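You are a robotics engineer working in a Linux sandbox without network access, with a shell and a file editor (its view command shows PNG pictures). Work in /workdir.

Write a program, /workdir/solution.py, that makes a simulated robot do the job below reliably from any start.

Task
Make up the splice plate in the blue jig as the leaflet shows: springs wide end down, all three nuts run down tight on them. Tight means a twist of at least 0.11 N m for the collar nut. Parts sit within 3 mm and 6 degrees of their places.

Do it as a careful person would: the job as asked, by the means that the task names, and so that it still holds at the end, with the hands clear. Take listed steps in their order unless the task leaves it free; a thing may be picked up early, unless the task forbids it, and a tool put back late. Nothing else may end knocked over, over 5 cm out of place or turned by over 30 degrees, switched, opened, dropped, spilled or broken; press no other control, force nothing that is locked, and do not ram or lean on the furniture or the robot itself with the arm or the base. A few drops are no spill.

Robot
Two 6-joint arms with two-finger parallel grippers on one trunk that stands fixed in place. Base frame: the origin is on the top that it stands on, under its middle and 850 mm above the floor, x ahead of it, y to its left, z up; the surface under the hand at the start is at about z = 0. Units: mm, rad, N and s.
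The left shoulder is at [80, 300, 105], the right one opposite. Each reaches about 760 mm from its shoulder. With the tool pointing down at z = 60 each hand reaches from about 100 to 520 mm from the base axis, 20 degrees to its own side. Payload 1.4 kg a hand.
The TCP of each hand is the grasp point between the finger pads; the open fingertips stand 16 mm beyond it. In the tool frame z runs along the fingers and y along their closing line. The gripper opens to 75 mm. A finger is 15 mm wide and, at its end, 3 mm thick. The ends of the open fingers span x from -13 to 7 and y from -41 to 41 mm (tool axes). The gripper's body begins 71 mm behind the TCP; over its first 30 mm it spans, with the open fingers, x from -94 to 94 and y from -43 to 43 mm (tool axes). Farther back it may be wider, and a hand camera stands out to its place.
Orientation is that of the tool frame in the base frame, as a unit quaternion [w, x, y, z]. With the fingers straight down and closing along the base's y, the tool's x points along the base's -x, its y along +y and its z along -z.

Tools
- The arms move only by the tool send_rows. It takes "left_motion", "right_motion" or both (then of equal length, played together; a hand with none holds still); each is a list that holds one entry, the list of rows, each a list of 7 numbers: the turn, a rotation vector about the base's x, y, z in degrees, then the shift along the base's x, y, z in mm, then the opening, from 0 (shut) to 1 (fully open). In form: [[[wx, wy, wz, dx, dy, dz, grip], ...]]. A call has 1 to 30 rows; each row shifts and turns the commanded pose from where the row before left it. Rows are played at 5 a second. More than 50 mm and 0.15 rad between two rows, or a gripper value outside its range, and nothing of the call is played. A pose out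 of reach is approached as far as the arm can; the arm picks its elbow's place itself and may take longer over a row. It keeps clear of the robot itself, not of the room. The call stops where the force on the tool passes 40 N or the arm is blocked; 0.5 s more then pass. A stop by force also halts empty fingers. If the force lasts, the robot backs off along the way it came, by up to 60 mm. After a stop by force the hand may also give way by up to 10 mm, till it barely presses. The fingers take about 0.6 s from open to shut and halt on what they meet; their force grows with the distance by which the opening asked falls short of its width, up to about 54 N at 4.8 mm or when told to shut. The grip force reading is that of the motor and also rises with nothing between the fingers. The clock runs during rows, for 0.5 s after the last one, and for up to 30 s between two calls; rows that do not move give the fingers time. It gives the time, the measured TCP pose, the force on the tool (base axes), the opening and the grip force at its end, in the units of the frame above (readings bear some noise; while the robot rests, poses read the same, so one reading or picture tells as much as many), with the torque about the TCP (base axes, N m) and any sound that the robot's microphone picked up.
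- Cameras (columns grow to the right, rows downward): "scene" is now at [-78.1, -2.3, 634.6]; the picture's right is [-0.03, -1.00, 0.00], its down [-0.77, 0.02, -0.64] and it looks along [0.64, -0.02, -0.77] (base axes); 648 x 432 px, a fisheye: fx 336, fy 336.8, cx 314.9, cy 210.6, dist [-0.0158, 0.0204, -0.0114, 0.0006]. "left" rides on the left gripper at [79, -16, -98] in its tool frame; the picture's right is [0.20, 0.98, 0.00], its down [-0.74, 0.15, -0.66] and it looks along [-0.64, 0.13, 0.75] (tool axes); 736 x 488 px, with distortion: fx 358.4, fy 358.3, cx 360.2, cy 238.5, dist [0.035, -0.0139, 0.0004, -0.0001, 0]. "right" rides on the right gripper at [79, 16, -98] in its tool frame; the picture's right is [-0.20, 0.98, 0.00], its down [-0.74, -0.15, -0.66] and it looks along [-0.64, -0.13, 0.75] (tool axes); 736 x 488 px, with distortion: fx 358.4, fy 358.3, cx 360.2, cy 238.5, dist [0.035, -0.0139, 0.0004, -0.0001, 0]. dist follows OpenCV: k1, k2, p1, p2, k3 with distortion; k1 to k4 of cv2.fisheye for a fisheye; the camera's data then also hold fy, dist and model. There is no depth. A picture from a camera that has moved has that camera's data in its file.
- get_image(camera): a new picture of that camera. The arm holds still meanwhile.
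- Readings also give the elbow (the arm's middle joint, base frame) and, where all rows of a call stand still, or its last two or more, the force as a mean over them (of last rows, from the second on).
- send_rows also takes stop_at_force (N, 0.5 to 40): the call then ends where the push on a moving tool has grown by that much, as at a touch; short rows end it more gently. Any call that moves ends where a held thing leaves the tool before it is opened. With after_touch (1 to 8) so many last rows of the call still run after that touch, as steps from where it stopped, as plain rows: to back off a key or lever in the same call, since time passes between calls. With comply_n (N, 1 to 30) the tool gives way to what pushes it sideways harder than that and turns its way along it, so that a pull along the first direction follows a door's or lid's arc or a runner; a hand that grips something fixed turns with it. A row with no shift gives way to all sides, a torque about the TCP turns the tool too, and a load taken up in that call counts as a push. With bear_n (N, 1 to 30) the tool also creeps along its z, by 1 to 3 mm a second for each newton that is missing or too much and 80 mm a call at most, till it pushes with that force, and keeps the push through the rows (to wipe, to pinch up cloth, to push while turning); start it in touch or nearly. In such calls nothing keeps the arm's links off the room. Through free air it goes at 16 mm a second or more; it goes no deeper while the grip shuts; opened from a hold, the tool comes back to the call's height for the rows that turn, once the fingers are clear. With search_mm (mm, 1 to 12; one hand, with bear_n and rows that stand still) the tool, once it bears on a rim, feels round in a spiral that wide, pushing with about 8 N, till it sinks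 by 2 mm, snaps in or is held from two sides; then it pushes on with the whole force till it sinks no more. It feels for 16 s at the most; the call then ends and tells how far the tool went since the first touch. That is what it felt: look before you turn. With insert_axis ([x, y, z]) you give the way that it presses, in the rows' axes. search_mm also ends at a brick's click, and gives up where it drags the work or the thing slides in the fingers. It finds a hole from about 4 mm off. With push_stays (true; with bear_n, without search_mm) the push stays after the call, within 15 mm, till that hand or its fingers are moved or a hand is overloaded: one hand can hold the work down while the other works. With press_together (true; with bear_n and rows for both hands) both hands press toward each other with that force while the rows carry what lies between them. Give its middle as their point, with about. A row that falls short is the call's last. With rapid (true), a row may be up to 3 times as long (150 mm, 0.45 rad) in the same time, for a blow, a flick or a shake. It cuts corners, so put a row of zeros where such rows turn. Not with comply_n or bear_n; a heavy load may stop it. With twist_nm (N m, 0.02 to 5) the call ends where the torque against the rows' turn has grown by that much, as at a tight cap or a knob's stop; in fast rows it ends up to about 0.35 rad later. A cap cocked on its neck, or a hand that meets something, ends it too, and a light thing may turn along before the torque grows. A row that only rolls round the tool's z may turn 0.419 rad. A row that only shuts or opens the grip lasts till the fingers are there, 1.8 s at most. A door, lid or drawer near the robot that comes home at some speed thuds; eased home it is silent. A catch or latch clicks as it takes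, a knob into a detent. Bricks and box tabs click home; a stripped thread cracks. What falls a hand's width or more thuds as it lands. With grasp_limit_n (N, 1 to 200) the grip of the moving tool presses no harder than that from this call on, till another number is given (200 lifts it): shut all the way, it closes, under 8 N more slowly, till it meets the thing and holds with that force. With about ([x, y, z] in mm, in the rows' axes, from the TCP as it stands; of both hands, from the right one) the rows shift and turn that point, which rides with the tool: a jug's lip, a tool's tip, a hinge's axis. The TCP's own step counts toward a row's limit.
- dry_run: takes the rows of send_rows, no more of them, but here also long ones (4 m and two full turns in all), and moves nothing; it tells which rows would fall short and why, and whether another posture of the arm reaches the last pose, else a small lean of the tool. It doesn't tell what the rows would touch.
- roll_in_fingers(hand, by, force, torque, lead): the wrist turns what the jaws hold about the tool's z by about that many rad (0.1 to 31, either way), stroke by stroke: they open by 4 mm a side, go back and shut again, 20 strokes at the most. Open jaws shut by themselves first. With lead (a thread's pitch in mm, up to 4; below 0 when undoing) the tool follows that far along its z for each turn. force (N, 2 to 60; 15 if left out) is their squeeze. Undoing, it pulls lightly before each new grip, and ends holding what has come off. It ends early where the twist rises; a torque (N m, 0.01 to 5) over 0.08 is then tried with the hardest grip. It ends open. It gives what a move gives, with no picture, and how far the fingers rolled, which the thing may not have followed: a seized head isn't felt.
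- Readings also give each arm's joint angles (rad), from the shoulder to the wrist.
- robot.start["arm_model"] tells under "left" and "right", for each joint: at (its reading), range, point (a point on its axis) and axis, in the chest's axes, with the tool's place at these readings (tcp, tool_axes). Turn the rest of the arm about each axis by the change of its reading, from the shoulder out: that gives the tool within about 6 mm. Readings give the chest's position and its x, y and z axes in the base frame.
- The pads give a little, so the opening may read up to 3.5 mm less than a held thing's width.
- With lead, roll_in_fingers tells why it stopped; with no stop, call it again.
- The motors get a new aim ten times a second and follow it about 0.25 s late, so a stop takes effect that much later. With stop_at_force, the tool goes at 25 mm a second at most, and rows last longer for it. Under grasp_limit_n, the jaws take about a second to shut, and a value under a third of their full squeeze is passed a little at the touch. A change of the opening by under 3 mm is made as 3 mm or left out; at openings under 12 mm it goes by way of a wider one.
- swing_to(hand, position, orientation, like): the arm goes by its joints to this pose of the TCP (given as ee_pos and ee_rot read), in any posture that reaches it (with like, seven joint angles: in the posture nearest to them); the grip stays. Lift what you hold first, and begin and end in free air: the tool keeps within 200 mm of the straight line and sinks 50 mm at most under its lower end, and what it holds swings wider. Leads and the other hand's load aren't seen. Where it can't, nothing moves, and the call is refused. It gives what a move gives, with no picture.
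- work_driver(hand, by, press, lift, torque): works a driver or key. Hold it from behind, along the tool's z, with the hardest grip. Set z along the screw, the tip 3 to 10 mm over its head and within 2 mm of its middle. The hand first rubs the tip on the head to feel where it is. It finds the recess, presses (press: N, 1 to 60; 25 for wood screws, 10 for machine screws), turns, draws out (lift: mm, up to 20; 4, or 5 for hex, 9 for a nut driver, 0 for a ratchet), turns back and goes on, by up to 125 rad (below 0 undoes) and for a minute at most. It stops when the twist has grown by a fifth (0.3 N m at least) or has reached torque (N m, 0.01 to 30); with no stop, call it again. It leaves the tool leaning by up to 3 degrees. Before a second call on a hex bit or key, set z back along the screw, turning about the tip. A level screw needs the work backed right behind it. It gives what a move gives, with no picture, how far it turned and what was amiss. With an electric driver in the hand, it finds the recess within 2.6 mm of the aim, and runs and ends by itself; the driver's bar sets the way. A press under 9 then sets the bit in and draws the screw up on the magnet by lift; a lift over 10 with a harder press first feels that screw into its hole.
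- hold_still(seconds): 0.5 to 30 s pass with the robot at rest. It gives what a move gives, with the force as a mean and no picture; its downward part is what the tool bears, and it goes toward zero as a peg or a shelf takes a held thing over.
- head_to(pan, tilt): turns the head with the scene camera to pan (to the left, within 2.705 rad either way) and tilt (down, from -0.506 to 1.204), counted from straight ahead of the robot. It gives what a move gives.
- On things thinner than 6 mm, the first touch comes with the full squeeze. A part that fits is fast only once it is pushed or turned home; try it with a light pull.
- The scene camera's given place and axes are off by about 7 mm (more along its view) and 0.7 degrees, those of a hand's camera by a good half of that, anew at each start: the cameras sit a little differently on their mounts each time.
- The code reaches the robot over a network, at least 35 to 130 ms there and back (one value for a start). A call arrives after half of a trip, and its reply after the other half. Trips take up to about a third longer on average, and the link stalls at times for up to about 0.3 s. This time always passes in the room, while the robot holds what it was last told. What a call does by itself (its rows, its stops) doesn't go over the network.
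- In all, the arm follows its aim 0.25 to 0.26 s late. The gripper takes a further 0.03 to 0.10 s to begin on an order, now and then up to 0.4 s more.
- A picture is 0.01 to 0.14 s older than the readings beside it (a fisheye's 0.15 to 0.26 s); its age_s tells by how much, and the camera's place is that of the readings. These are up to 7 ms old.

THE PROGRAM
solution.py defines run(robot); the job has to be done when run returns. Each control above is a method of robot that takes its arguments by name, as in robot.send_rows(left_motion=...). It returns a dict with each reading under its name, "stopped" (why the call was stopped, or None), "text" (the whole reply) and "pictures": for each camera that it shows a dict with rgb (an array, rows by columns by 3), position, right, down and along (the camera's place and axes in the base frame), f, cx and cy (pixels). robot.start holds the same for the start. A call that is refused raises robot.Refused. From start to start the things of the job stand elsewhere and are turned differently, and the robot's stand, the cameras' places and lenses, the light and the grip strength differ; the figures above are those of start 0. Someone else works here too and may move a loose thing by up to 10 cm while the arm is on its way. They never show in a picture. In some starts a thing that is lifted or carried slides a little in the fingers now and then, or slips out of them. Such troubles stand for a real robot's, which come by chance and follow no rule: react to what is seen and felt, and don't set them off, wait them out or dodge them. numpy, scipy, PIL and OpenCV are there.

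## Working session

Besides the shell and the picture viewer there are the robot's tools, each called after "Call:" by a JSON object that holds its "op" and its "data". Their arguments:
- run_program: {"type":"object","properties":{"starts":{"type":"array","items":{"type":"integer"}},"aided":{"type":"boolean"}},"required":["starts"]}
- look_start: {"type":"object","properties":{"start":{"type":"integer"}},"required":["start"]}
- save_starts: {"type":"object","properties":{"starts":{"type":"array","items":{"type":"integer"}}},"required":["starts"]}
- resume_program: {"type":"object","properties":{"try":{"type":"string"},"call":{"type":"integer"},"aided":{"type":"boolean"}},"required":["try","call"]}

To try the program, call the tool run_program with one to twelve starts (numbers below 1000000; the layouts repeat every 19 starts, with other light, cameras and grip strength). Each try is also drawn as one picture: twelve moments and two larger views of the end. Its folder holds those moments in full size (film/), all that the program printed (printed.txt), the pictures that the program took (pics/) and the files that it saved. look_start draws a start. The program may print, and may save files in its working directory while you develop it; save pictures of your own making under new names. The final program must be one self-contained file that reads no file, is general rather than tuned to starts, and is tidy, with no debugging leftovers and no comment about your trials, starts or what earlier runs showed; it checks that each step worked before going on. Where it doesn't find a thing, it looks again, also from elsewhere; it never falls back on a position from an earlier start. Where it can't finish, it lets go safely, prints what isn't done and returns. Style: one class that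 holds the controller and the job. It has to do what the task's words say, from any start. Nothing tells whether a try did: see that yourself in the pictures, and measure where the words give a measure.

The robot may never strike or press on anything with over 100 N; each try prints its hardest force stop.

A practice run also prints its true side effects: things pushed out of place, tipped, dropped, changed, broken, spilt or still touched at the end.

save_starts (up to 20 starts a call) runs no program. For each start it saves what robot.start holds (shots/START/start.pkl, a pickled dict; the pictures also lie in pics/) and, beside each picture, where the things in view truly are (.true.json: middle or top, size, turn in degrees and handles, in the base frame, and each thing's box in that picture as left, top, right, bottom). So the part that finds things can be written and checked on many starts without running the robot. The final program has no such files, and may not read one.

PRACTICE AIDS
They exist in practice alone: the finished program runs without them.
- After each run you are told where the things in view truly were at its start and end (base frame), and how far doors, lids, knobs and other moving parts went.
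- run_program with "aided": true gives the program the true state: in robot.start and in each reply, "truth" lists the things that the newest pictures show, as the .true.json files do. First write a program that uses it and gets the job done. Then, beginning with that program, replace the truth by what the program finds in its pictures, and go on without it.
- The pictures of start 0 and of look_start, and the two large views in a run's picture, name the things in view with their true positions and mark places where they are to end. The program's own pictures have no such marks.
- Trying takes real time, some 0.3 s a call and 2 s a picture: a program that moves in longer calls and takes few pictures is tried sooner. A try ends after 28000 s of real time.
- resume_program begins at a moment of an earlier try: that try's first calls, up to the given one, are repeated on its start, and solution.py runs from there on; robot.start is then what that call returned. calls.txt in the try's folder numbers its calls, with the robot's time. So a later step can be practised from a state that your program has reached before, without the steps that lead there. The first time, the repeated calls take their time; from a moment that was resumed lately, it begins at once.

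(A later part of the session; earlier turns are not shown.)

```bash
cd /workdir; cat src/60_plan.py src/65_moves.py
```

```text
    # ---------------------------------------------------------------------------------- planning

    def fixed_room(self, points):
        """How near points come to the leaflet, the jig, the wooden rests, the bench's clutter or the robot."""
        robot = [tube(points - self.base_of(arm), 52, -99, 0, 170) for arm in self.arms]
        return np.min([leaflet_solid(points) - 7, jig_solid(points) - 0.5, rests_solid(points) - 1,
                       clutter_solid(points), *robot])

    def parts_about(self, but):
        """Points on all the parts but one."""
        return np.vstack([EZ * -999] + [points_on(thing) for thing in without(self.loose + self.fitted, but)])

    def ground(self, points):
        """The solid of all that a part may lie on or against."""
        plates = [box(apply(inverse(thing.pose), points), 125, 24, -99, PLATE.height)
                  for thing in self.loose + self.fitted if thing.kind is PLATE]
        feet = [box(points - self.base_of(arm), 42, 105, -99, 99) for arm in self.arms]
        return np.min([fixtures_solid(points), leaflet_solid(points), clutter_solid(points), *plates, *feet], 0)

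    def room(self, poses, opening, load=None, but=None):
        """The room that a hand and its load have at these poses, and their height over the board or bench."""
        cloud = np.array([apply(pose, self.outline(opening, load)) for pose in poses])
        spare, parts = self.fixed_room(cloud), self.parts_about(but)
        for pose in poses:
            near = apply(inverse(pose), parts[np.linalg.norm(parts - pose[:3, 3], axis=1) < 190])
            spare = min(spare, hand_solid(near, opening).min(initial=99) - 1.5)
            if load:
                spare = min(spare, load.kind.solid(apply(inverse(load.pose), near)).min(initial=99))
        return spare, board_solid(cloud).min()

    def strain(self, arm, pose):
        """How awkward a pose is for the arm's joints; infinite beyond their limits."""
        joints = self.joints_at(arm, pose)
        slack = np.degrees(np.minimum(joints - JOINT_LOW, JOINT_HIGH - joints))
        if slack.min() < 0:
            return np.inf
        links = apply(self.footing(self.state), arm_points(arm.base, joints))
        if leaflet_solid(np.vstack([np.linspace(*links[:2], 6), links[2]])).min() < 48:
            return np.inf
        return np.clip(np.array([5, 5, 25, 4, 5, 12]) - slack, 0, None) @ [1, 1, 0.6, 1.5, 1, 0.5]

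    def eased(self, arm, pose):
        """The pose, leant outward about the fingertips and drawn in, as far as the arm's joints demand."""
        for _ in range(30):
            joints = self.joints_at(arm, pose)
            outward, aside, _ = (self.footing(self.state)[:3, :3] @ spin(2, joints[0])).T
            excess = min(2.0, np.degrees(joints[3] - JOINT_HIGH[3]) + 1)
            if excess > 0.1:
                pose = backed(nudged(backed(pose, -FINGER_TIP), np.r_[0, 0, 0, -excess * aside]), FINGER_TIP)
            elif joints[2] < JOINT_LOW[2] + 0.03:
                pose = shifted(pose, -5 * outward)
            else:
                break
        return pose

    @staticmethod
    def outline(opening, load):
        """Points on a hand and on its load, in the tool frame."""
        return np.vstack([hand_points(round(opening))] + ([points_on(load)] if load else []))

    def free_way(self, arm, poses):
        """The least room on the way through these poses when the joints turn evenly."""
        joints = [self.joints_at(arm, pose) for pose in poses]
        way = [arm.trim @ self.modelled(arm, angles, self.state) for start, end in zip(joints, joints[1:])
               for angles in np.linspace(start, end, 3 + int(np.abs(end - start).max() / 0.05))[1:-1]]
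        return min(self.room(way, max(self.opening(arm), arm.grip * FULL_OPENING), arm.held))

    def lifted(self, arm, pose):
        """The pose raised till the hand and its load pass over all that stands on the board."""
        bottom = apply(pose, self.outline(self.opening(arm), arm.held))[:, 2].min()
        return self.eased(arm, shifted(pose, EZ * max(0.0, TRAVEL_HEIGHT - bottom)))

    def tucked(self, arm, pose):
        """A pose near the arm's own base, in the same direction and with the same roll."""
        joints = self.joints_at(arm, pose)
        return self.modelled(arm, np.r_[joints[0], TUCKED, joints[5]], self.state)

    def route(self, arm, goal):
        """Takes the hand to a pose in free air, round the leaflet if need be."""
        def ways_out(pose):
            high = self.lifted(arm, pose)
            back = shifted(high, EX * min(0.0, max(-130.0, 10 - high[0, 3])))
            return [[], [high], [high, back], [high, back, self.tucked(arm, back)], [high, self.tucked(arm, high)]]

        if gap(self.tool(arm), goal) > 80:
            arm.trim = np.eye(4)
        start, goal, best = self.tool(arm), self.eased(arm, goal), (-np.inf, None)
        needed = min(self.room([start, goal], self.opening(arm), arm.held))
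        needed = min(12.0, needed - 0.2 * abs(needed))
        for way in sorted((out + back[::-1] for out, back in product(ways_out(start), ways_out(goal))), key=len):
            if best[0] < needed and all(self.strain(arm, pose) < np.inf for pose in way):
                best = max(best, (self.free_way(arm, [start, *way, goal]), way), key=lambda found: found[0])
        if best[0] < min(0.0, needed) - 3:
            raise RuntimeError(f'there is no free way for the {arm.side} arm')
        self.sweep(arm, *best[1], goal)

    def park(self, arm):
        if not arm.parked:
            self.route(arm, self.modelled(arm, np.r_[np.sign(arm.base[1]) * 0.7, PARKED, 0], self.state))
            arm.parked = True

    def travel(self, arm, goal):
        """Takes the hand to a pose in free air, with the other one out of its way."""
        self.park(*without(self.arms, arm))
        arm.parked = False
        self.route(arm, goal)

    def vantage(self, arm, point, distance, swing=0.0):
        """The cost and the pose of the best view of a point, turned by about swing from straight on."""
        aim = apply(arm.mount, distance * unit(np.array([0, -0.33, 1])))
        ahead = bearing(point - apply(self.footing(self.state), [*arm.base, 0]))
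        best = (np.inf, None)
        for cost, yaw, lean in sorted((abs(yaw - swing) / 10 + abs(lean) / 3, yaw, lean)
                                      for yaw in range(-90, 91, 15) for lean in range(-20, 51, 10)):
            if cost >= best[0]:
                break
            rotation = pointing(ahead + yaw, lean)
            pose = pose_of(point - rotation @ aim, rotation)
            cost += self.strain(arm, pose)
            sight = np.linspace(point, apply(pose, arm.mount[:3, 3]), 20)
            if cost < best[0] and leaflet_solid(sight).min() > 5:
                if apply(pose, hand_points(FULL_OPENING))[:, 2].min() > 75 and self.room([pose], FULL_OPENING)[0] > 12:
                    best = (cost, pose)
        return best

    # ------------------------------------------------------------------------------ getting ready

    def find_jig(self):
        """Draws both hands back and finds the jig with the head's camera."""
        for arm in self.arms:
            pose = self.read_pose(arm)
            joints = joints_for(arm.base, pose)
            self.glide(arm, shifted(pose, EX * min(0.0, 240 - pose[0, 3])), 30)
            self.sweep(arm, tool_pose(arm.base, np.r_[np.sign(arm.base[1]) * 0.7, PARKED, joints[5]]))
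            arm.parked = True
        best = (0.0, None)
        for pan in (0.2, 0.8, -0.5):
            self.reading = self.robot.head_to(pan=pan, tilt=0.9)
            self.reading = self.robot.hold_still(seconds=0.5)
            picture = self.robot.get_image(camera='scene')['pictures']['scene']
            best = max(best, jig_in(make_view(picture, camera_pose(picture))), key=lambda found: found[0])
            if best[0] > 0.45:
                break
        if best[0] < 0.15:
            raise RuntimeError('the jig was not found')
        self.stand = inverse(best[1])

    def calibrate(self, arm):
        """Learns how the camera sits on the hand and how far the joints' readings are off."""
        pictures, mounted, good = [self.robot.start['pictures'][arm.side]], False, 0
        near = np.clip(self.base_of(arm)[1], -80, 80)
        for y, distance, swing in ((near / 2, 270, 0), (near, 230, 55), (near, 230, -55), (0, 240, 0), (near, 300, 25)):
            _, pose = self.vantage(arm, np.array([0, y, JIG_TOP]), distance, swing)
            if pose is not None and good < 3:
                if not mounted:
                    pictures.append(self.robot.get_image(camera=arm.side)['pictures'][arm.side])
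                    mounted = self.calibrate_mount(arm, pictures)
                self.travel(arm, pose)
                good += self.look(arm).anchored
                arm.calibrated = mounted and good > 0

    # ------------------------------------------------------------------------------ finding parts

    def missing(self, least_match):
        """The kinds of which not all parts are set in, or known with this match and likely to be real."""
        known = self.fitted + [thing for thing in self.loose if thing.match > least_match and promising(thing)]
        return [kind for kind in PARTS if sum(thing.kind is kind for thing in known) < kind.count]

    def note(self, thing):
        """Keeps a thing that was seen, unless something that is better known has its place."""
        if thing.match > FAINT and not any(clash(thing, other) for other in self.fitted):
            rivals = [other for other in self.loose if clash(thing, other)]
            if thing.match > best_of(rivals).match:
                denials = sum(np.linalg.norm(middle(thing.kind, thing.pose) - point) < 21 for point in self.vacated)
                thing.failures = max([denials] + [other.failures for other in rivals])
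                self.loose = [other for other in self.loose if not clash(thing, other)] + [thing]

    def quiet(self, view, but=None):
        """The view without the fixtures and without the parts that are surely known, but for one."""
        things = self.fitted + [one for one in without(self.loose, but) if one.match > SURE and one.failures < 1]
        plates = [placed(thing.pose, plate_edges(EZ)) for thing in things if thing.kind is PLATE]
        return hushed(view, np.vstack([fixture_edges(), *plates]),
                      [thing for thing in things if thing.kind is not PLATE])

    def scan(self, view):
        """Notes the loose parts that a picture shows."""
        if PLATE in self.missing(0.7):
            self.note(find_plate(view))
        kinds, tried = without(self.missing(np.inf), PLATE), [EZ * 999]
        for _ in range(14):
            rest = self.quiet(view)
            spots = [spot for spot in busy_spots(rest) if np.linalg.norm(spot - tried, axis=1).min() > 18]
            if not spots:
                break
            tried.append(spots[0])
            thing = recognise(rest, spots[0], kinds, self.ground)
            shown = in_sight(view, project(view, points_on(thing))).mean() if thing.kind else 0
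            if shown > (0.7 if thing.match > SURE else 0.93):
                self.note(thing)

    def inspect_point(self, point, distance, swing=0.0):
        """A picture of a point from the hand that sees it best, or None."""
        views = [(*self.vantage(arm, point, distance, swing), arm) for arm in self.working()]
        _, pose, arm = min(views, key=lambda view: view[0] + 3 * view[2].parked)
        if pose is None:
            return None
        arm.grip = 1.0
        self.travel(arm, pose)
        return self.look(arm)

    def search(self, kinds, least_match, swings=SWINGS, near=None):
        """Looks over the board, or only near a point, until all of these kinds are known with this match."""
        for swing in swings:
            while len(self.unseen[swing]) and any(kind in kinds for kind in self.missing(least_match)):
                point, rest = self.unseen[swing][0], self.unseen[swing][1:]
                if near is not None and np.linalg.norm((point - near)[:2]) > 110:
                    break
                view = self.inspect_point(point, 270, swing)
                self.unseen[swing] = rest[~well_seen(view, rest)] if view else rest
                if view:
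                    self.scan(view)

    # ---------------------------------------------------------------------------- choosing a move

    def awkwardness(self, arm, pose, opening, thing, give=0.0):
        """The cost of having the hand at a pose by a thing; infinite where it lacks more room than give."""
        cost = self.strain(arm, pose)
        if cost == np.inf:
            return cost
        spare, ground = self.room([pose], opening, but=thing)
        lack = max(0.0, -spare, -ground - 3)
        return cost + 1.5 * max(0.0, 7 - spare) + max(0.0, -ground) + 10 * lack if lack <= give else np.inf

    def grips(self, thing, most_lean=180, give=0.0):
        """The grips that the arms can take on a loose thing, the easiest first."""
        kind, up, tilt, found = thing.kind, thing.pose[2, :3], lean_of(thing.pose), []
        level_line = bearing(up) if 8 < tilt < 172 else 0.0
        for way in kind.holds:
            down, depth = -EZ, way.depth
            if tilt > 60:
                down, depth = -up, min(depth, apply(thing.pose, EZ * way.level)[2] - lowest(kind, thing.pose) - 0.6)
            for yaw, lean in product(np.arange(0, 360, way.step) + level_line * (way.step < 20),
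                                     [lean for lean in way.leans if abs(lean) <= most_lean]):
                rotation = pointing(yaw, lean)
                (_, across, along), (x, _, z) = up @ rotation, down @ rotation
                if along > -0.55 or abs(across) > 0.33 or z < 0.3:
                    continue
                rise = max(0.0, way.bite * z + max(FINGER_NEAR * x, FINGER_FAR[-1] * x) - depth)
                pose = pose_of(EZ * way.level - rise * down - rotation[:, 2] * (FINGER_TIP - way.bite), rotation)
                tool = thing.pose @ pose
                # Fingers that close across the plate would find no floor beside a washer that lies on it.
                if kind is WASHER and on_jig(thing) and abs(tool[1, 1]) < 0.9:
                    continue
                cost = way.cost + np.degrees(np.arccos(min(-along, 1))) / 5 + 25 * abs(across)
                cost += 6 * sum(np.linalg.norm(step_between(tool, other)) < 20 for other in self.tried)
                if tilt < 60:
                    # The camera sees a bolt's head best when the fingers close along it.
                    cost += abs(lean) / 12 + 5 * rotation[1, 1] ** 2 if kind is BOLT else abs(lean) / 4
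                found += [SimpleNamespace(arm=arm, pose=pose, hold=way, lean=lean, give=give, taking=None,
                                          opening=way.width + spare, cost=cost + self.detour(arm, tool) + extra)
                          for arm, (spare, extra) in product(self.working(), ((19, 0), (11, 4)))]
        return sorted(found, key=lambda grip: grip.cost)

    @staticmethod
    def detour(arm, pose):
        """The cost of turning a hand that is already near to this pose; the most for one that is not."""
        step = step_between(arm.last_view, pose)
        return 6.0 if np.linalg.norm(step[:3]) > 90 else min(6.0, np.linalg.norm(step[3:]) / 4)

    def best_move(self, thing, grips, goals_for):
        """Of the grips the one that is best both to take and to reach one of its goals with; or None."""
        best, onward = (np.inf, None), {}
        for grip in grips:
            if grip.cost >= best[0]:
                break
            if grip.taking is None:
                pose = thing.pose @ grip.pose
                grip.taking = self.strain(grip.arm, backed(pose, 25)) / 2
                if grip.taking < np.inf:
                    grip.taking += self.awkwardness(grip.arm, pose, grip.opening, thing, grip.give)
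            key = (grip.arm.side, id(grip.hold), grip.lean, round(bearing(grip.pose[:3, 1])) % thing.kind.repeat)
            if grip.cost + grip.taking < best[0]:
                if key not in onward:
                    onward[key], _ = self.best_goal(grip.arm, thing, inverse(grip.pose), goals_for(grip),
                                                    grip.hold.width + 11)
                best = min(best, (grip.cost + grip.taking + onward[key], grip), key=lambda found: found[0])
        return best[1] and SimpleNamespace(grip=best[1], goals_for=goals_for, direct=False)

    def best_goal(self, arm, thing, held, goals, opening, give=0.0):
        """Of the poses for a part that is held so, the cost of the best and that pose."""
        best = (np.inf, None)
        for cost, goal in goals:
            pose = goal @ inverse(held)
            if cost < best[0] and pose[2, 2] < -0.5:
                roll = self.joints_at(arm, pose)[5]
                cost += self.strain(arm, shifted(pose, EZ * 12)) / 2 + abs(roll + (1.6 if thing.kind is NUT else 0))
                if cost < best[0]:
                    cost += self.awkwardness(arm, pose, opening, thing, give)
                best = min(best, (cost, goal), key=lambda found: found[0])
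        return best

    @staticmethod
    def seats(kind, place):
        """The like poses of a part as it enters its place, each with its cost."""
        height = max(kind.seat, kind.mouth - 20) + 3
        return [(0.0, pose_of((0, place, height), turn(EZ, yaw + 90))) for yaw in range(0, 360, kind.repeat)]

    def direct_move(self, thing, place):
        """The best move that takes an upright thing straight to a place, or None."""
        kind = thing.kind
        arms = [self.nearest_arm(EY * place)] if kind is NUT else self.arms
        grips = [grip for grip in self.grips(thing, kind.most_lean)
                 if grip.hold.width == kind.holds[0].width and any(grip.arm is arm for arm in arms)]
        return self.best_move(thing, grips, lambda _: self.seats(kind, place))

    def relay_spots(self, thing, place):
        """Free points on the board from which a part can be taken straight to a place, each with its cost."""
        arm, now = self.nearest_arm(EY * place), thing.pose
        base, parts, spots = self.base_of(arm), np.vstack([self.parts_about(thing), *self.vacated[-3:]]), []
        for spot in RELAY_SPOTS:
            distance = np.linalg.norm(spot - now[:3, 3])
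            spare = min(self.fixed_room(spot + shift_grid(20, 10) + [0, 0, 9]),
                        np.linalg.norm(parts[:, :2] - spot[:2], axis=1).min() - 30)
            if spare > 6 and np.linalg.norm(spot - base) > 170 and (distance > 25 or lean_of(now) > 8):
                strain = self.strain(arm, pose_of(spot + [0, 0, 22], pointing(bearing(spot - base))))
                thing.pose = pose_of(spot)
                if strain < np.inf and self.direct_move(thing, place):
                    spots.append((strain + max(0.0, 25 - spare) / 2 + distance / 60, spot))
                thing.pose = now
        return sorted(spots, key=lambda spot: spot[0])

    def working(self):
        return [arm for arm in self.arms if arm.calibrated]

    def nearest_arm(self, point):
        return min(self.working(), key=lambda arm: np.linalg.norm(point - self.base_of(arm)))

    def base_of(self, arm):
        return apply(self.footing(self.state), [*arm.base, 0])

    def lay_goals(self, kind, grip, tilts, spots, headings=HEADINGS):
        """Poses on the spots for a gripped part, tilted about the fingers' closing line toward the headings."""
        goals, reaches = [], [np.linalg.norm(spot - self.base_of(grip.arm)) for _, spot in spots]
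        near = [(cost + max(0.0, reach - 360) / 10, spot) for (cost, spot), reach in zip(spots, reaches) if reach < 470]
        for (cost, spot), tilt in product(sorted(near, key=lambda spot: spot[0])[:4], tilts):
            rotation = turn(EY, tilt) @ turn(EZ, 90 - bearing(grip.pose[:3, 1]))
            drop = lowest(kind, pose_of((0, 0, 0), rotation))
            for heading in headings:
                pose = pose_of((0, 0, -drop), turn(EZ, heading + 180 * (tilt < 0)) @ rotation)
                goals.append((cost + abs(tilt) / 4, shifted(pose, spot - middle(kind, pose) * [1, 1, 0])))
        return sorted(goals, key=lambda goal: goal[0])

    def stand_up(self, thing, grips, spots):
        """The best move that leaves a thing upright on one of the spots, or None."""
        kind = thing.kind
        return self.best_move(thing, grips, partial(self.lay_goals, kind, tilts=kind.rights_from, spots=spots))

    def turn_over(self, thing, grips, spots):
        """A move that leaves a thing on its side, where and how it can then be stood up; or None."""
        kind, now, tilts = thing.kind, thing.pose, (thing.kind.side, -thing.kind.side)
        for spot, heading in product(spots[:12:2], range(0, 360, 45)):
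            goals_for = partial(self.lay_goals, kind, tilts=tilts, spots=[spot], headings=[heading])
            move = self.best_move(thing, grips, goals_for)
            if move:
                thing.pose = goals_for(move.grip)[0][1]
                onward = self.stand_up(thing, self.grips(thing), spots)
                thing.pose = now
                if onward and onward.grip.taking < 12:
                    return move
        return None

    def plan(self, thing, place):
        """The next move for a loose thing: into the jig if it can, else to where it lies better; or None."""
        kind = thing.kind
        move = (lean_of(thing.pose) < 8 or kind in (PLATE, WASHER)) and self.direct_move(thing, place)
        if move:
            move.direct = True
        if move or kind is PLATE:
            return move
        spots = self.relay_spots(thing, place)
        # Where there is no grip with room to spare, the fingers may feel their way until they touch.
        for give in (0.0, 2.0, 4.5, 7.0):
            grips = self.grips(thing, give=give)
            move = self.stand_up(thing, grips, spots) or (kind.side and self.turn_over(thing, grips, spots))
            if move:
                return move
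        return None
```

```bash
cd /workdir; cat src/70_measure.py src/75_handle.py
```

```text
    # --------------------------------------------------------------------------------- measuring

    @staticmethod
    def refit(view, thing, screen=None):
        """A loose thing fitted anew, near to where and how it was last seen."""
        kind, level = thing.kind, abs(thing.pose[2, 2]) > 0.99
        poses = [pose_of(thing.pose[:3, 3], rotation) for family in kind.attitudes for rotation in family
                 if level and rotation[2, 2] * thing.pose[2, 2] > 0.98]
        poses = poses or [nudged(thing.pose, np.r_[0, 0, 0, 0, 0, yaw]) for yaw in (-4, 0, 4)]
        tilt = 0.7 if level else 4
        return best_fit(view, kind, poses, shift_grid(13, 1), (3, 3, 2, tilt, tilt, 15), screen)

    def locate(self, view, thing, doubt=False):
        """Measures a loose thing in a close picture that does not hide it; in doubt, also how it may lie otherwise."""
        kind, screen = thing.kind, self.screen(view.arm, view.tool)
        if shown_share(view, thing, screen) < 0.5 and not any(has_entered(thing, place) for place in POCKETS):
            return
        rest = view if kind is PLATE or on_jig(thing) else self.quiet(view, thing)
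        best = self.refit(rest, thing, screen)
        enough = FAIR if on_jig(thing) else SURE if not doubt else 0.75 if lean_of(thing.pose) < 8 else np.inf
        if best.match < enough:
            other = (find_plate(view) if kind is PLATE else
                     recognise(self.quiet(view, thing), middle(kind, thing.pose), [kind], self.ground, 16))
            best = other if other.match > max(FAINT, best.match - 0.04 * doubt) else best
        if best.match < FAINT and (best.match < TRACE or thing.match < FAIR or is_bare_board(view, best)):
            self.forget(thing)
            self.scan(view)
            raise RuntimeError(f'the {kind.name} is no longer where it was seen')
        same = np.linalg.norm(middle(kind, best.pose) - middle(kind, thing.pose)) < 8
        thing.pose, thing.match, thing.eye = best.pose, max(best.match, same * thing.match), view.pose[:3, 3]
        # A thing that was misjudged from afar may be known twice.
        for other in without(self.loose, thing):
            if other.kind is kind and gap(other.pose, thing.pose) < 70 and shown_share(view, other, screen) > 0.8:
                if self.refit(hushed(view, fixture_edges(), [thing]), other, screen).match < TRACE:
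                    self.loose = without(self.loose, other)

    def forget(self, thing):
        """Drops a thing from those that are known; if it was surely there, it is sought round that place."""
        self.loose = without(self.loose, thing)
        self.vacated.append(middle(thing.kind, thing.pose))
        if thing.match > FAIR:
            self.lost_at[thing.kind.name] = self.vacated[-1]

    def check_load(self, view):
        """Measures how the held part lies in the fingers, in which it may have slid or swung; returns the match."""
        arm, tool = view.arm, view.tool
        kind, pose = arm.held.kind, tool @ arm.held.pose
        bare = altered(view, clear=np.ones_like(view.clear))
        others = self.screen(arm, tool, arm.held)

        def screen(points):
            return np.minimum(finger_solid(apply(inverse(tool), points), view.opening) - 0.8, others(points))

        across, pad = tool[:3, 1], backed(tool, 3 - FINGER_TIP)
        down = unit(-EZ + across[2] * across)
        axes = np.array([np.cross(across, down), across, down]).T
        sigmas = (2, 0.5, 1.5, 0.7, 2.5, 4 if kind in (BOLT, SPRING) else 0.7)
        depths, yaws = (range(-6, 31, 3), (-20, 0, 20)) if kind is BOLT else (range(-6, 10, 3), [0])
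        best = refined(bare, kind, pose, sigmas, screen, axes)
        for slides, pitches, margin in ((depths if kind is BOLT else [0], [0], 0.04), (depths, [0], 0.1),
                                        (depths, [-4, 4] if kind is PLATE else [-30, -14, 14, 30], 0.14)):
            if margin < 0.1 or best.match < 0.38:
                starts = [nudged(pad, np.r_[slide * down, pitch * across]) @ inverse(pad) @ pose
                          @ pose_of(rotation=turn(EZ, yaw)) for slide, pitch, yaw in product(slides, pitches, yaws)]
                other = best_fit(bare, kind, starts, shift_grid(5, 0.7, [axes[:, 0]]), sigmas, screen, axes)
                best = other if other.match > max(best.match + margin, FAINT) else best
        if best.match > TRACE:
            arm.held.pose = inverse(tool) @ best.pose
        return best.match

    def check_bolt(self, view, place):
        """Measures where the tip of the bolt at a place is, by what shows of it above the other parts."""
        bolt, *above = [thing for thing in self.fitted if thing.place == place or thing.kind is PLATE]
        top = max(thing.kind.seat + thing.kind.height for thing in above)
        others = self.screen(view.arm, view.tool, bolt)
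        upright = pose_of((*bolt.pose[:2, 3], BOLT.seat), turn(EZ, 90))
        fit = refined(view, BOLT, upright, (1.2, 1.2, 0.3, 0.3, 0.3, 2),
                      lambda points: np.minimum(others(points), points[..., 2] - top - 1))
        if fit.match > 0.3:
            bolt.pose = fit.pose
        return apply(bolt.pose, EZ * BOLT.height)[:2]

    def check_seat(self, view, kind, place):
        """The part of this kind as a picture shows it at a place: on its seat, or stuck on its way there."""
        screen = self.screen(view.arm, view.tool, self.fitted_at(kind, place))
        rotations = kind.attitudes[0] if kind in (SPRING, NUT) else [turn(EZ, 90)]
        heights = np.arange(kind.seat, NUT_DOWN - 1, -2.5) if kind is NUT else [kind.seat]
        poses = [pose_of((0, place, height), rotation) for height, rotation in product(heights, rotations)]
        sigmas = (2, 2, 1.5 if kind is NUT else 0.3, 0.7, 0.7, 15 if len(rotations) > 1 else 2)
        seen = best_fit(view, kind, poses, shift_grid(2 if kind in (BOLT, NUT) else 5, 0.7), sigmas, screen)
        if kind is BOLT:
            poses = [nudged(pose_of((0, place, height), turn(EZ, 90)), np.r_[0, 0, 0, turn_step])
                     for height, turn_step in product((FRAME_TOP - 4, FRAME_TOP), shift_grid(20, 10))]
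            stuck = best_fit(view, kind, poses, shift_grid(4, 1), (2, 2, 1, 4, 4, 6), screen)
            seen = stuck if stuck.match > seen.match + 0.06 else seen
        return NOTHING if is_feigned(view, seen, place) else seen

    def inspect_place(self, kind, place, *views):
        """The part of this kind at a place, by these pictures and by as many more from other sides as it takes."""
        sights = [self.check_seat(view, kind, place) for view in views]
        for swing, end in zip(SWINGS[::-1], (105, -105, 0)):
            if sum(sight.match > FAIR for sight in sights) < kind.sights:
                view = self.inspect_point(np.array([0, place + end * (kind is PLATE), kind.seat + 10]), 190, swing)
                if view:
                    sights.append(self.check_seat(view, kind, place))
        return merged(sights)

    # ---------------------------------------------------------------------------------- handling

    def approach(self, thing, place):
        """Brings a hand over a loose thing and measures it; returns the move that is planned for it."""
        kind, swings, guessed = thing.kind, [SWINGS[(thing.failures + glance) % 3] for glance in (0, 2)], False
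        for visit in range(6):
            before, view = thing.pose, None
            move = (visit or thing.failures < 2 or has_entered(thing, place)) and self.plan(thing, place)
            if move:
                arm = move.grip.arm
                arm.grip = min(1.0, move.grip.opening / FULL_OPENING)
                self.travel(arm, backed(before @ move.grip.pose, APPROACH))
                view = self.look(arm)
            elif swings:
                view = self.inspect_point(middle(kind, before), 210, swings.pop())
            elif lean_of(before) > 8 and not guessed:
                # What seems to lie out of reach may stand upright, nearer by on the same line of sight.
                thing.pose, guessed = resting(thing.eye, kind, np.eye(3), middle(kind, before), BOARD_TOP), True
            else:
                break
            if view:
                self.locate(view, thing, doubt=True)
            if move and self.follow(thing, before, move.grip):
                return move
        raise RuntimeError(f'the {kind.name} cannot be gripped where it lies')

    def follow(self, thing, before, grip):
        """Carries a grip over to a thing's new measure; tells whether that is near enough for the grip to do."""
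        repeat = thing.kind.repeat if thing.kind.repeat > 15 and lean_of(before) < 60 else 2
        goal = max((thing.pose @ pose_of(rotation=turn(EZ, own)) for own in range(0, 360, repeat)),
                   key=lambda pose: np.sum(pose[:3, :3] * before[:3, :3])) @ grip.pose
        step, grip.pose = step_between(before @ grip.pose, goal), inverse(thing.pose) @ goal
        return (np.linalg.norm(step[:3]) < 14 and np.linalg.norm(step[3:]) < 12
                and self.awkwardness(grip.arm, goal, grip.opening, thing, grip.give + 2) < np.inf)

    def hover(self, kind, grip, goal):
        """Brings the open fingers just over a part that they are to grip at a pose, and takes a picture there."""
        self.glide(grip.arm, backed(goal, kind.height - grip.hold.level + grip.hold.bite + 6), 8, rest=1)
        return self.look(grip.arm)

    def close_on(self, kind, grip, goal, within):
        """Feels the open fingers down to within that many mm of a pose, and shuts them on a part."""
        # A part that lies flat is gripped with the fingertips just off what it lies on, which they feel for.
        arm, beyond = grip.arm, 3.5 if grip.hold.bite < 3 else 0.0
        short = self.advance(arm, backed(goal, -beyond), goal[:3, 2], beyond + 2.5 if beyond else None, 4 + beyond)
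        if short > 8:
            raise RuntimeError(f'the fingers met something on their way to the {kind.name}')
        if beyond:
            self.ease_off(arm)
        elif short < 1:
            self.settle(arm, goal, within, 3)
        self.set_opening(arm, 0, grasp_limit_n=kind.squeeze)
        if abs(self.opening(arm) - grip.hold.width) > 3.5:
            raise RuntimeError(f'the fingers closed badly on the {kind.name}')

    def take(self, thing, grip):
        """Takes hold of a loose thing that the hand is over."""
        arm, kind, before = grip.arm, thing.kind, thing.pose
        self.locate(self.hover(kind, grip, before @ grip.pose), thing)
        self.tried.append(pose_of(middle(kind, thing.pose) - middle(kind, before)) @ before @ grip.pose)
        self.close_on(kind, grip, self.tried[-1], 1.5)
        held, yaw = inverse(self.tool(arm)) @ thing.pose, bearing(thing.pose[:3, 0])
        held[1, 3] -= apply(held, EZ * grip.hold.level)[1]
        arm.held = altered(thing, pose=held, width=self.opening(arm), home=thing.pose, free_push=np.inf,
                           facing=turn(EZ, yaw - wrapped(yaw - 90, kind.repeat)))
        self.loose, self.tried = without(self.loose, thing), self.tried[:-1]

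    def ease_off(self, arm):
        """Raises the tool until it has just left what it pressed on."""
        start = self.tool(arm)[2, 3]
        for _ in range(6):
            if self.tool(arm)[2, 3] < start + 0.4:
                self.play(arm, [np.r_[0, 0, 0.6, 0, 0, 0]])

    def lift(self, arm, height=30.0):
        self.glide(arm, self.eased(arm, shifted(self.tool(arm), EZ * height)), 6)

    def withdraw(self, arm, wider=14.0):
        """Opens the fingers and draws the hand back along them."""
        self.set_opening(arm, self.opening(arm) + wider)
        self.glide(arm, backed(self.tool(arm), 25), 6)
        self.glide(arm, self.eased(arm, backed(self.tool(arm), APPROACH - 25)), 10, rest=1)

    def let_go(self, arm):
        """Leaves the held thing where it is, among the loose ones, and returns it."""
        thing, arm.held = arm.held, None
        thing.pose, thing.match = self.tool(arm) @ thing.pose, 1.0
        self.loose.append(thing)
        self.withdraw(arm)
        return thing

    def lay_down(self, arm, goals_for):
        """Sets the held part down at the best of the poses that suit its grip, else where it came from."""
        self.check_load(self.look(arm))
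        goals = goals_for(SimpleNamespace(arm=arm, pose=inverse(arm.held.pose)))
        _, goal = self.best_goal(arm, arm.held, arm.held.pose, goals, self.opening(arm) + 12, give=4.0)
        goal = arm.held.home if goal is None else goal
        self.travel(arm, shifted(goal, EZ * 40) @ inverse(arm.held.pose))
        self.check_load(self.look(arm))
        for _ in range(3):
            if self.advance(arm, shifted(goal, EZ * -12) @ inverse(arm.held.pose), free=26) < 18:
                break
        thing = self.let_go(arm)
        self.locate(self.look(arm), thing, doubt=True)

    @staticmethod
    def over(arm, spot, height):
        """The tool's pose that holds its part upright over a spot, with its underside at a height."""
        return pose_of((*spot, height), arm.held.facing) @ inverse(arm.held.pose)

    def underside(self, arm):
        return (self.tool(arm) @ arm.held.pose)[2, 3]

    def wriggle(self, arm):
        """Presses the held part lightly, and circles and twists it, so that it slips off a rim that it sticks on."""
        start, share = self.underside(arm), np.linspace(0, 1, 25)
        swell, angle, zero = np.sin(np.pi * share), 4 * np.pi * share, np.zeros(25)
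        path = np.c_[2.8 * swell * np.cos(angle), 2.8 * swell * np.sin(angle), -PRESS * np.minimum(1, 5 * share),
                     zero, zero, arm.held.kind.twist * swell * np.sin(1.5 * angle)]
        self.play(arm, [*np.diff(path, axis=0), STILL])
        self.play(arm, [np.r_[0, 0, 0.8 * max(0.0, PRESS + self.underside(arm) - start), 0, 0, 0]])

    def enter(self, arm, place):
        """Brings the held part over its place and feels it into the pocket or onto the bolt."""
        kind, spot = arm.held.kind, (0, place)
        _, seat = self.best_goal(arm, arm.held, arm.held.pose, self.seats(kind, place), self.opening(arm) + 12)
        if seat is None:
            raise RuntimeError(f'the {kind.name} lies awkwardly in the fingers')
        arm.held.facing = seat[:3, :3]
        self.travel(arm, self.over(arm, spot, kind.mouth + 32))
        view = self.look(arm)
        self.check_load(view)
        if kind not in (BOLT, PLATE):
            spot = self.check_bolt(view, place)
        for aim in np.add(spot, ((0, 0), (0, 0), (1.5, 0), (-1.5, 0), (0, 1.5), (0, -1.5))):
            self.advance(arm, self.over(arm, aim, kind.mouth + 7), free=3)
            self.check_load(self.look(arm))
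            arm.held.free_push = self.push(arm, -EZ)
            inside = self.over(arm, aim, kind.mouth - 6)
            if self.advance(arm, inside, gate=7.5, press=kind is NUT) > 2 and kind is not NUT:
                self.wriggle(arm)
                self.advance(arm, inside, gate=np.inf, least=arm.held.free_push)
            if self.underside(arm) < entry_height(kind):
                return
            self.glide(arm, self.over(arm, aim, kind.mouth + 16), 6)
        raise RuntimeError(f'the {kind.name} does not enter its place')

    def lower(self, arm, place):
        """Brings a bolt or the plate that has entered its place down on the middle of its seat."""
        kind, spot = arm.held.kind, (0, place)
        if kind is PLATE:
            self.advance(arm, self.over(arm, spot, kind.seat + 7), gate=np.inf, free=3)
            self.check_load(self.look(arm))
            self.settle(arm, self.over(arm, spot, max(self.underside(arm), kind.seat + 4)), 0.6, 4)
        for allowance in (3, 4.5, 4.5):
            self.advance(arm, self.over(arm, spot, kind.seat - 10), gate=np.inf, least=arm.held.free_push + TOUCH)
            aside, _, height = (self.tool(arm) @ arm.held.pose)[:3, 3]
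            if abs(aside) > 3.5:
                break
            if height < kind.seat + allowance:
                if kind is BOLT:
                    self.settle(arm, self.over(arm, spot, height + 0.5), 0.6, 4)
                return
            self.wriggle(arm)
        raise RuntimeError(f'the {kind.name} does not go down to its seat')

    def lower_ring(self, arm, place):
        """Brings a ring down its bolt. It and the fingertips stay off the parts below, lest they drag them."""
        def above_seat(clearance):
            tips = apply(self.tool(arm), hand_points(round(self.opening(arm))))[:, 2].min()
            return self.over(arm, (0, place), kind.seat + clearance + max(0.0, self.underside(arm) - tips + 2))

        kind = arm.held.kind
        self.advance(arm, above_seat(5), free=3, least=arm.held.free_push)
        if self.check_load(self.look(arm)) < TRACE or lean_of(self.tool(arm) @ arm.held.pose) > 12:
            raise RuntimeError(f'the {kind.name} has swung in the fingers')
        goal = above_seat(2)
        if self.advance(arm, goal, free=3) > 5:
            raise RuntimeError(f'the {kind.name} does not go down to its seat')
        self.settle(arm, goal, 0.5, 4)

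    def check_set(self, arm, thing, place):
        """Measures how a part that the hand has just let go of lies at its place."""
        seen = self.inspect_place(thing.kind, place, self.look(arm))
        if seen.match < FAINT:
            self.forget(thing)
            raise RuntimeError(f'the {thing.kind.name} has not stayed at its place')
        thing.pose = seen.pose
        return thing

    def centre(self, ring, place):
        """Pinches a ring that lies beside the middle of its seat, so that the fingers push it there."""
        kind, line = ring.kind, EY[:2] if ring.kind is WASHER else unit(ring.pose[:2, 3] - (0, place))
        home = SimpleNamespace(kind=kind, pose=pose_of((0, place, kind.seat)))
        self.loose, self.lost_at[kind.name] = without(self.loose, ring), ring.pose[:3, 3]
        grips = [grip for grip in self.grips(home, kind.most_lean)
                 if grip.hold is kind.holds[-1] and abs(grip.pose[:2, 1] @ line) > 0.95]
        move = self.best_move(home, grips, lambda _: self.seats(kind, place))
        if not move:
            raise RuntimeError(f'the {kind.name} cannot be gripped at its place')
        arm, goal = move.grip.arm, home.pose @ move.grip.pose
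        arm.grip = move.grip.opening / FULL_OPENING
        self.travel(arm, backed(goal, APPROACH))
        self.look(arm)
        self.hover(kind, move.grip, goal)
        self.close_on(kind, move.grip, goal, 0.5)
        self.withdraw(arm)
        self.loose.append(ring)
        del self.lost_at[kind.name]
        return self.check_set(arm, ring, place)
```

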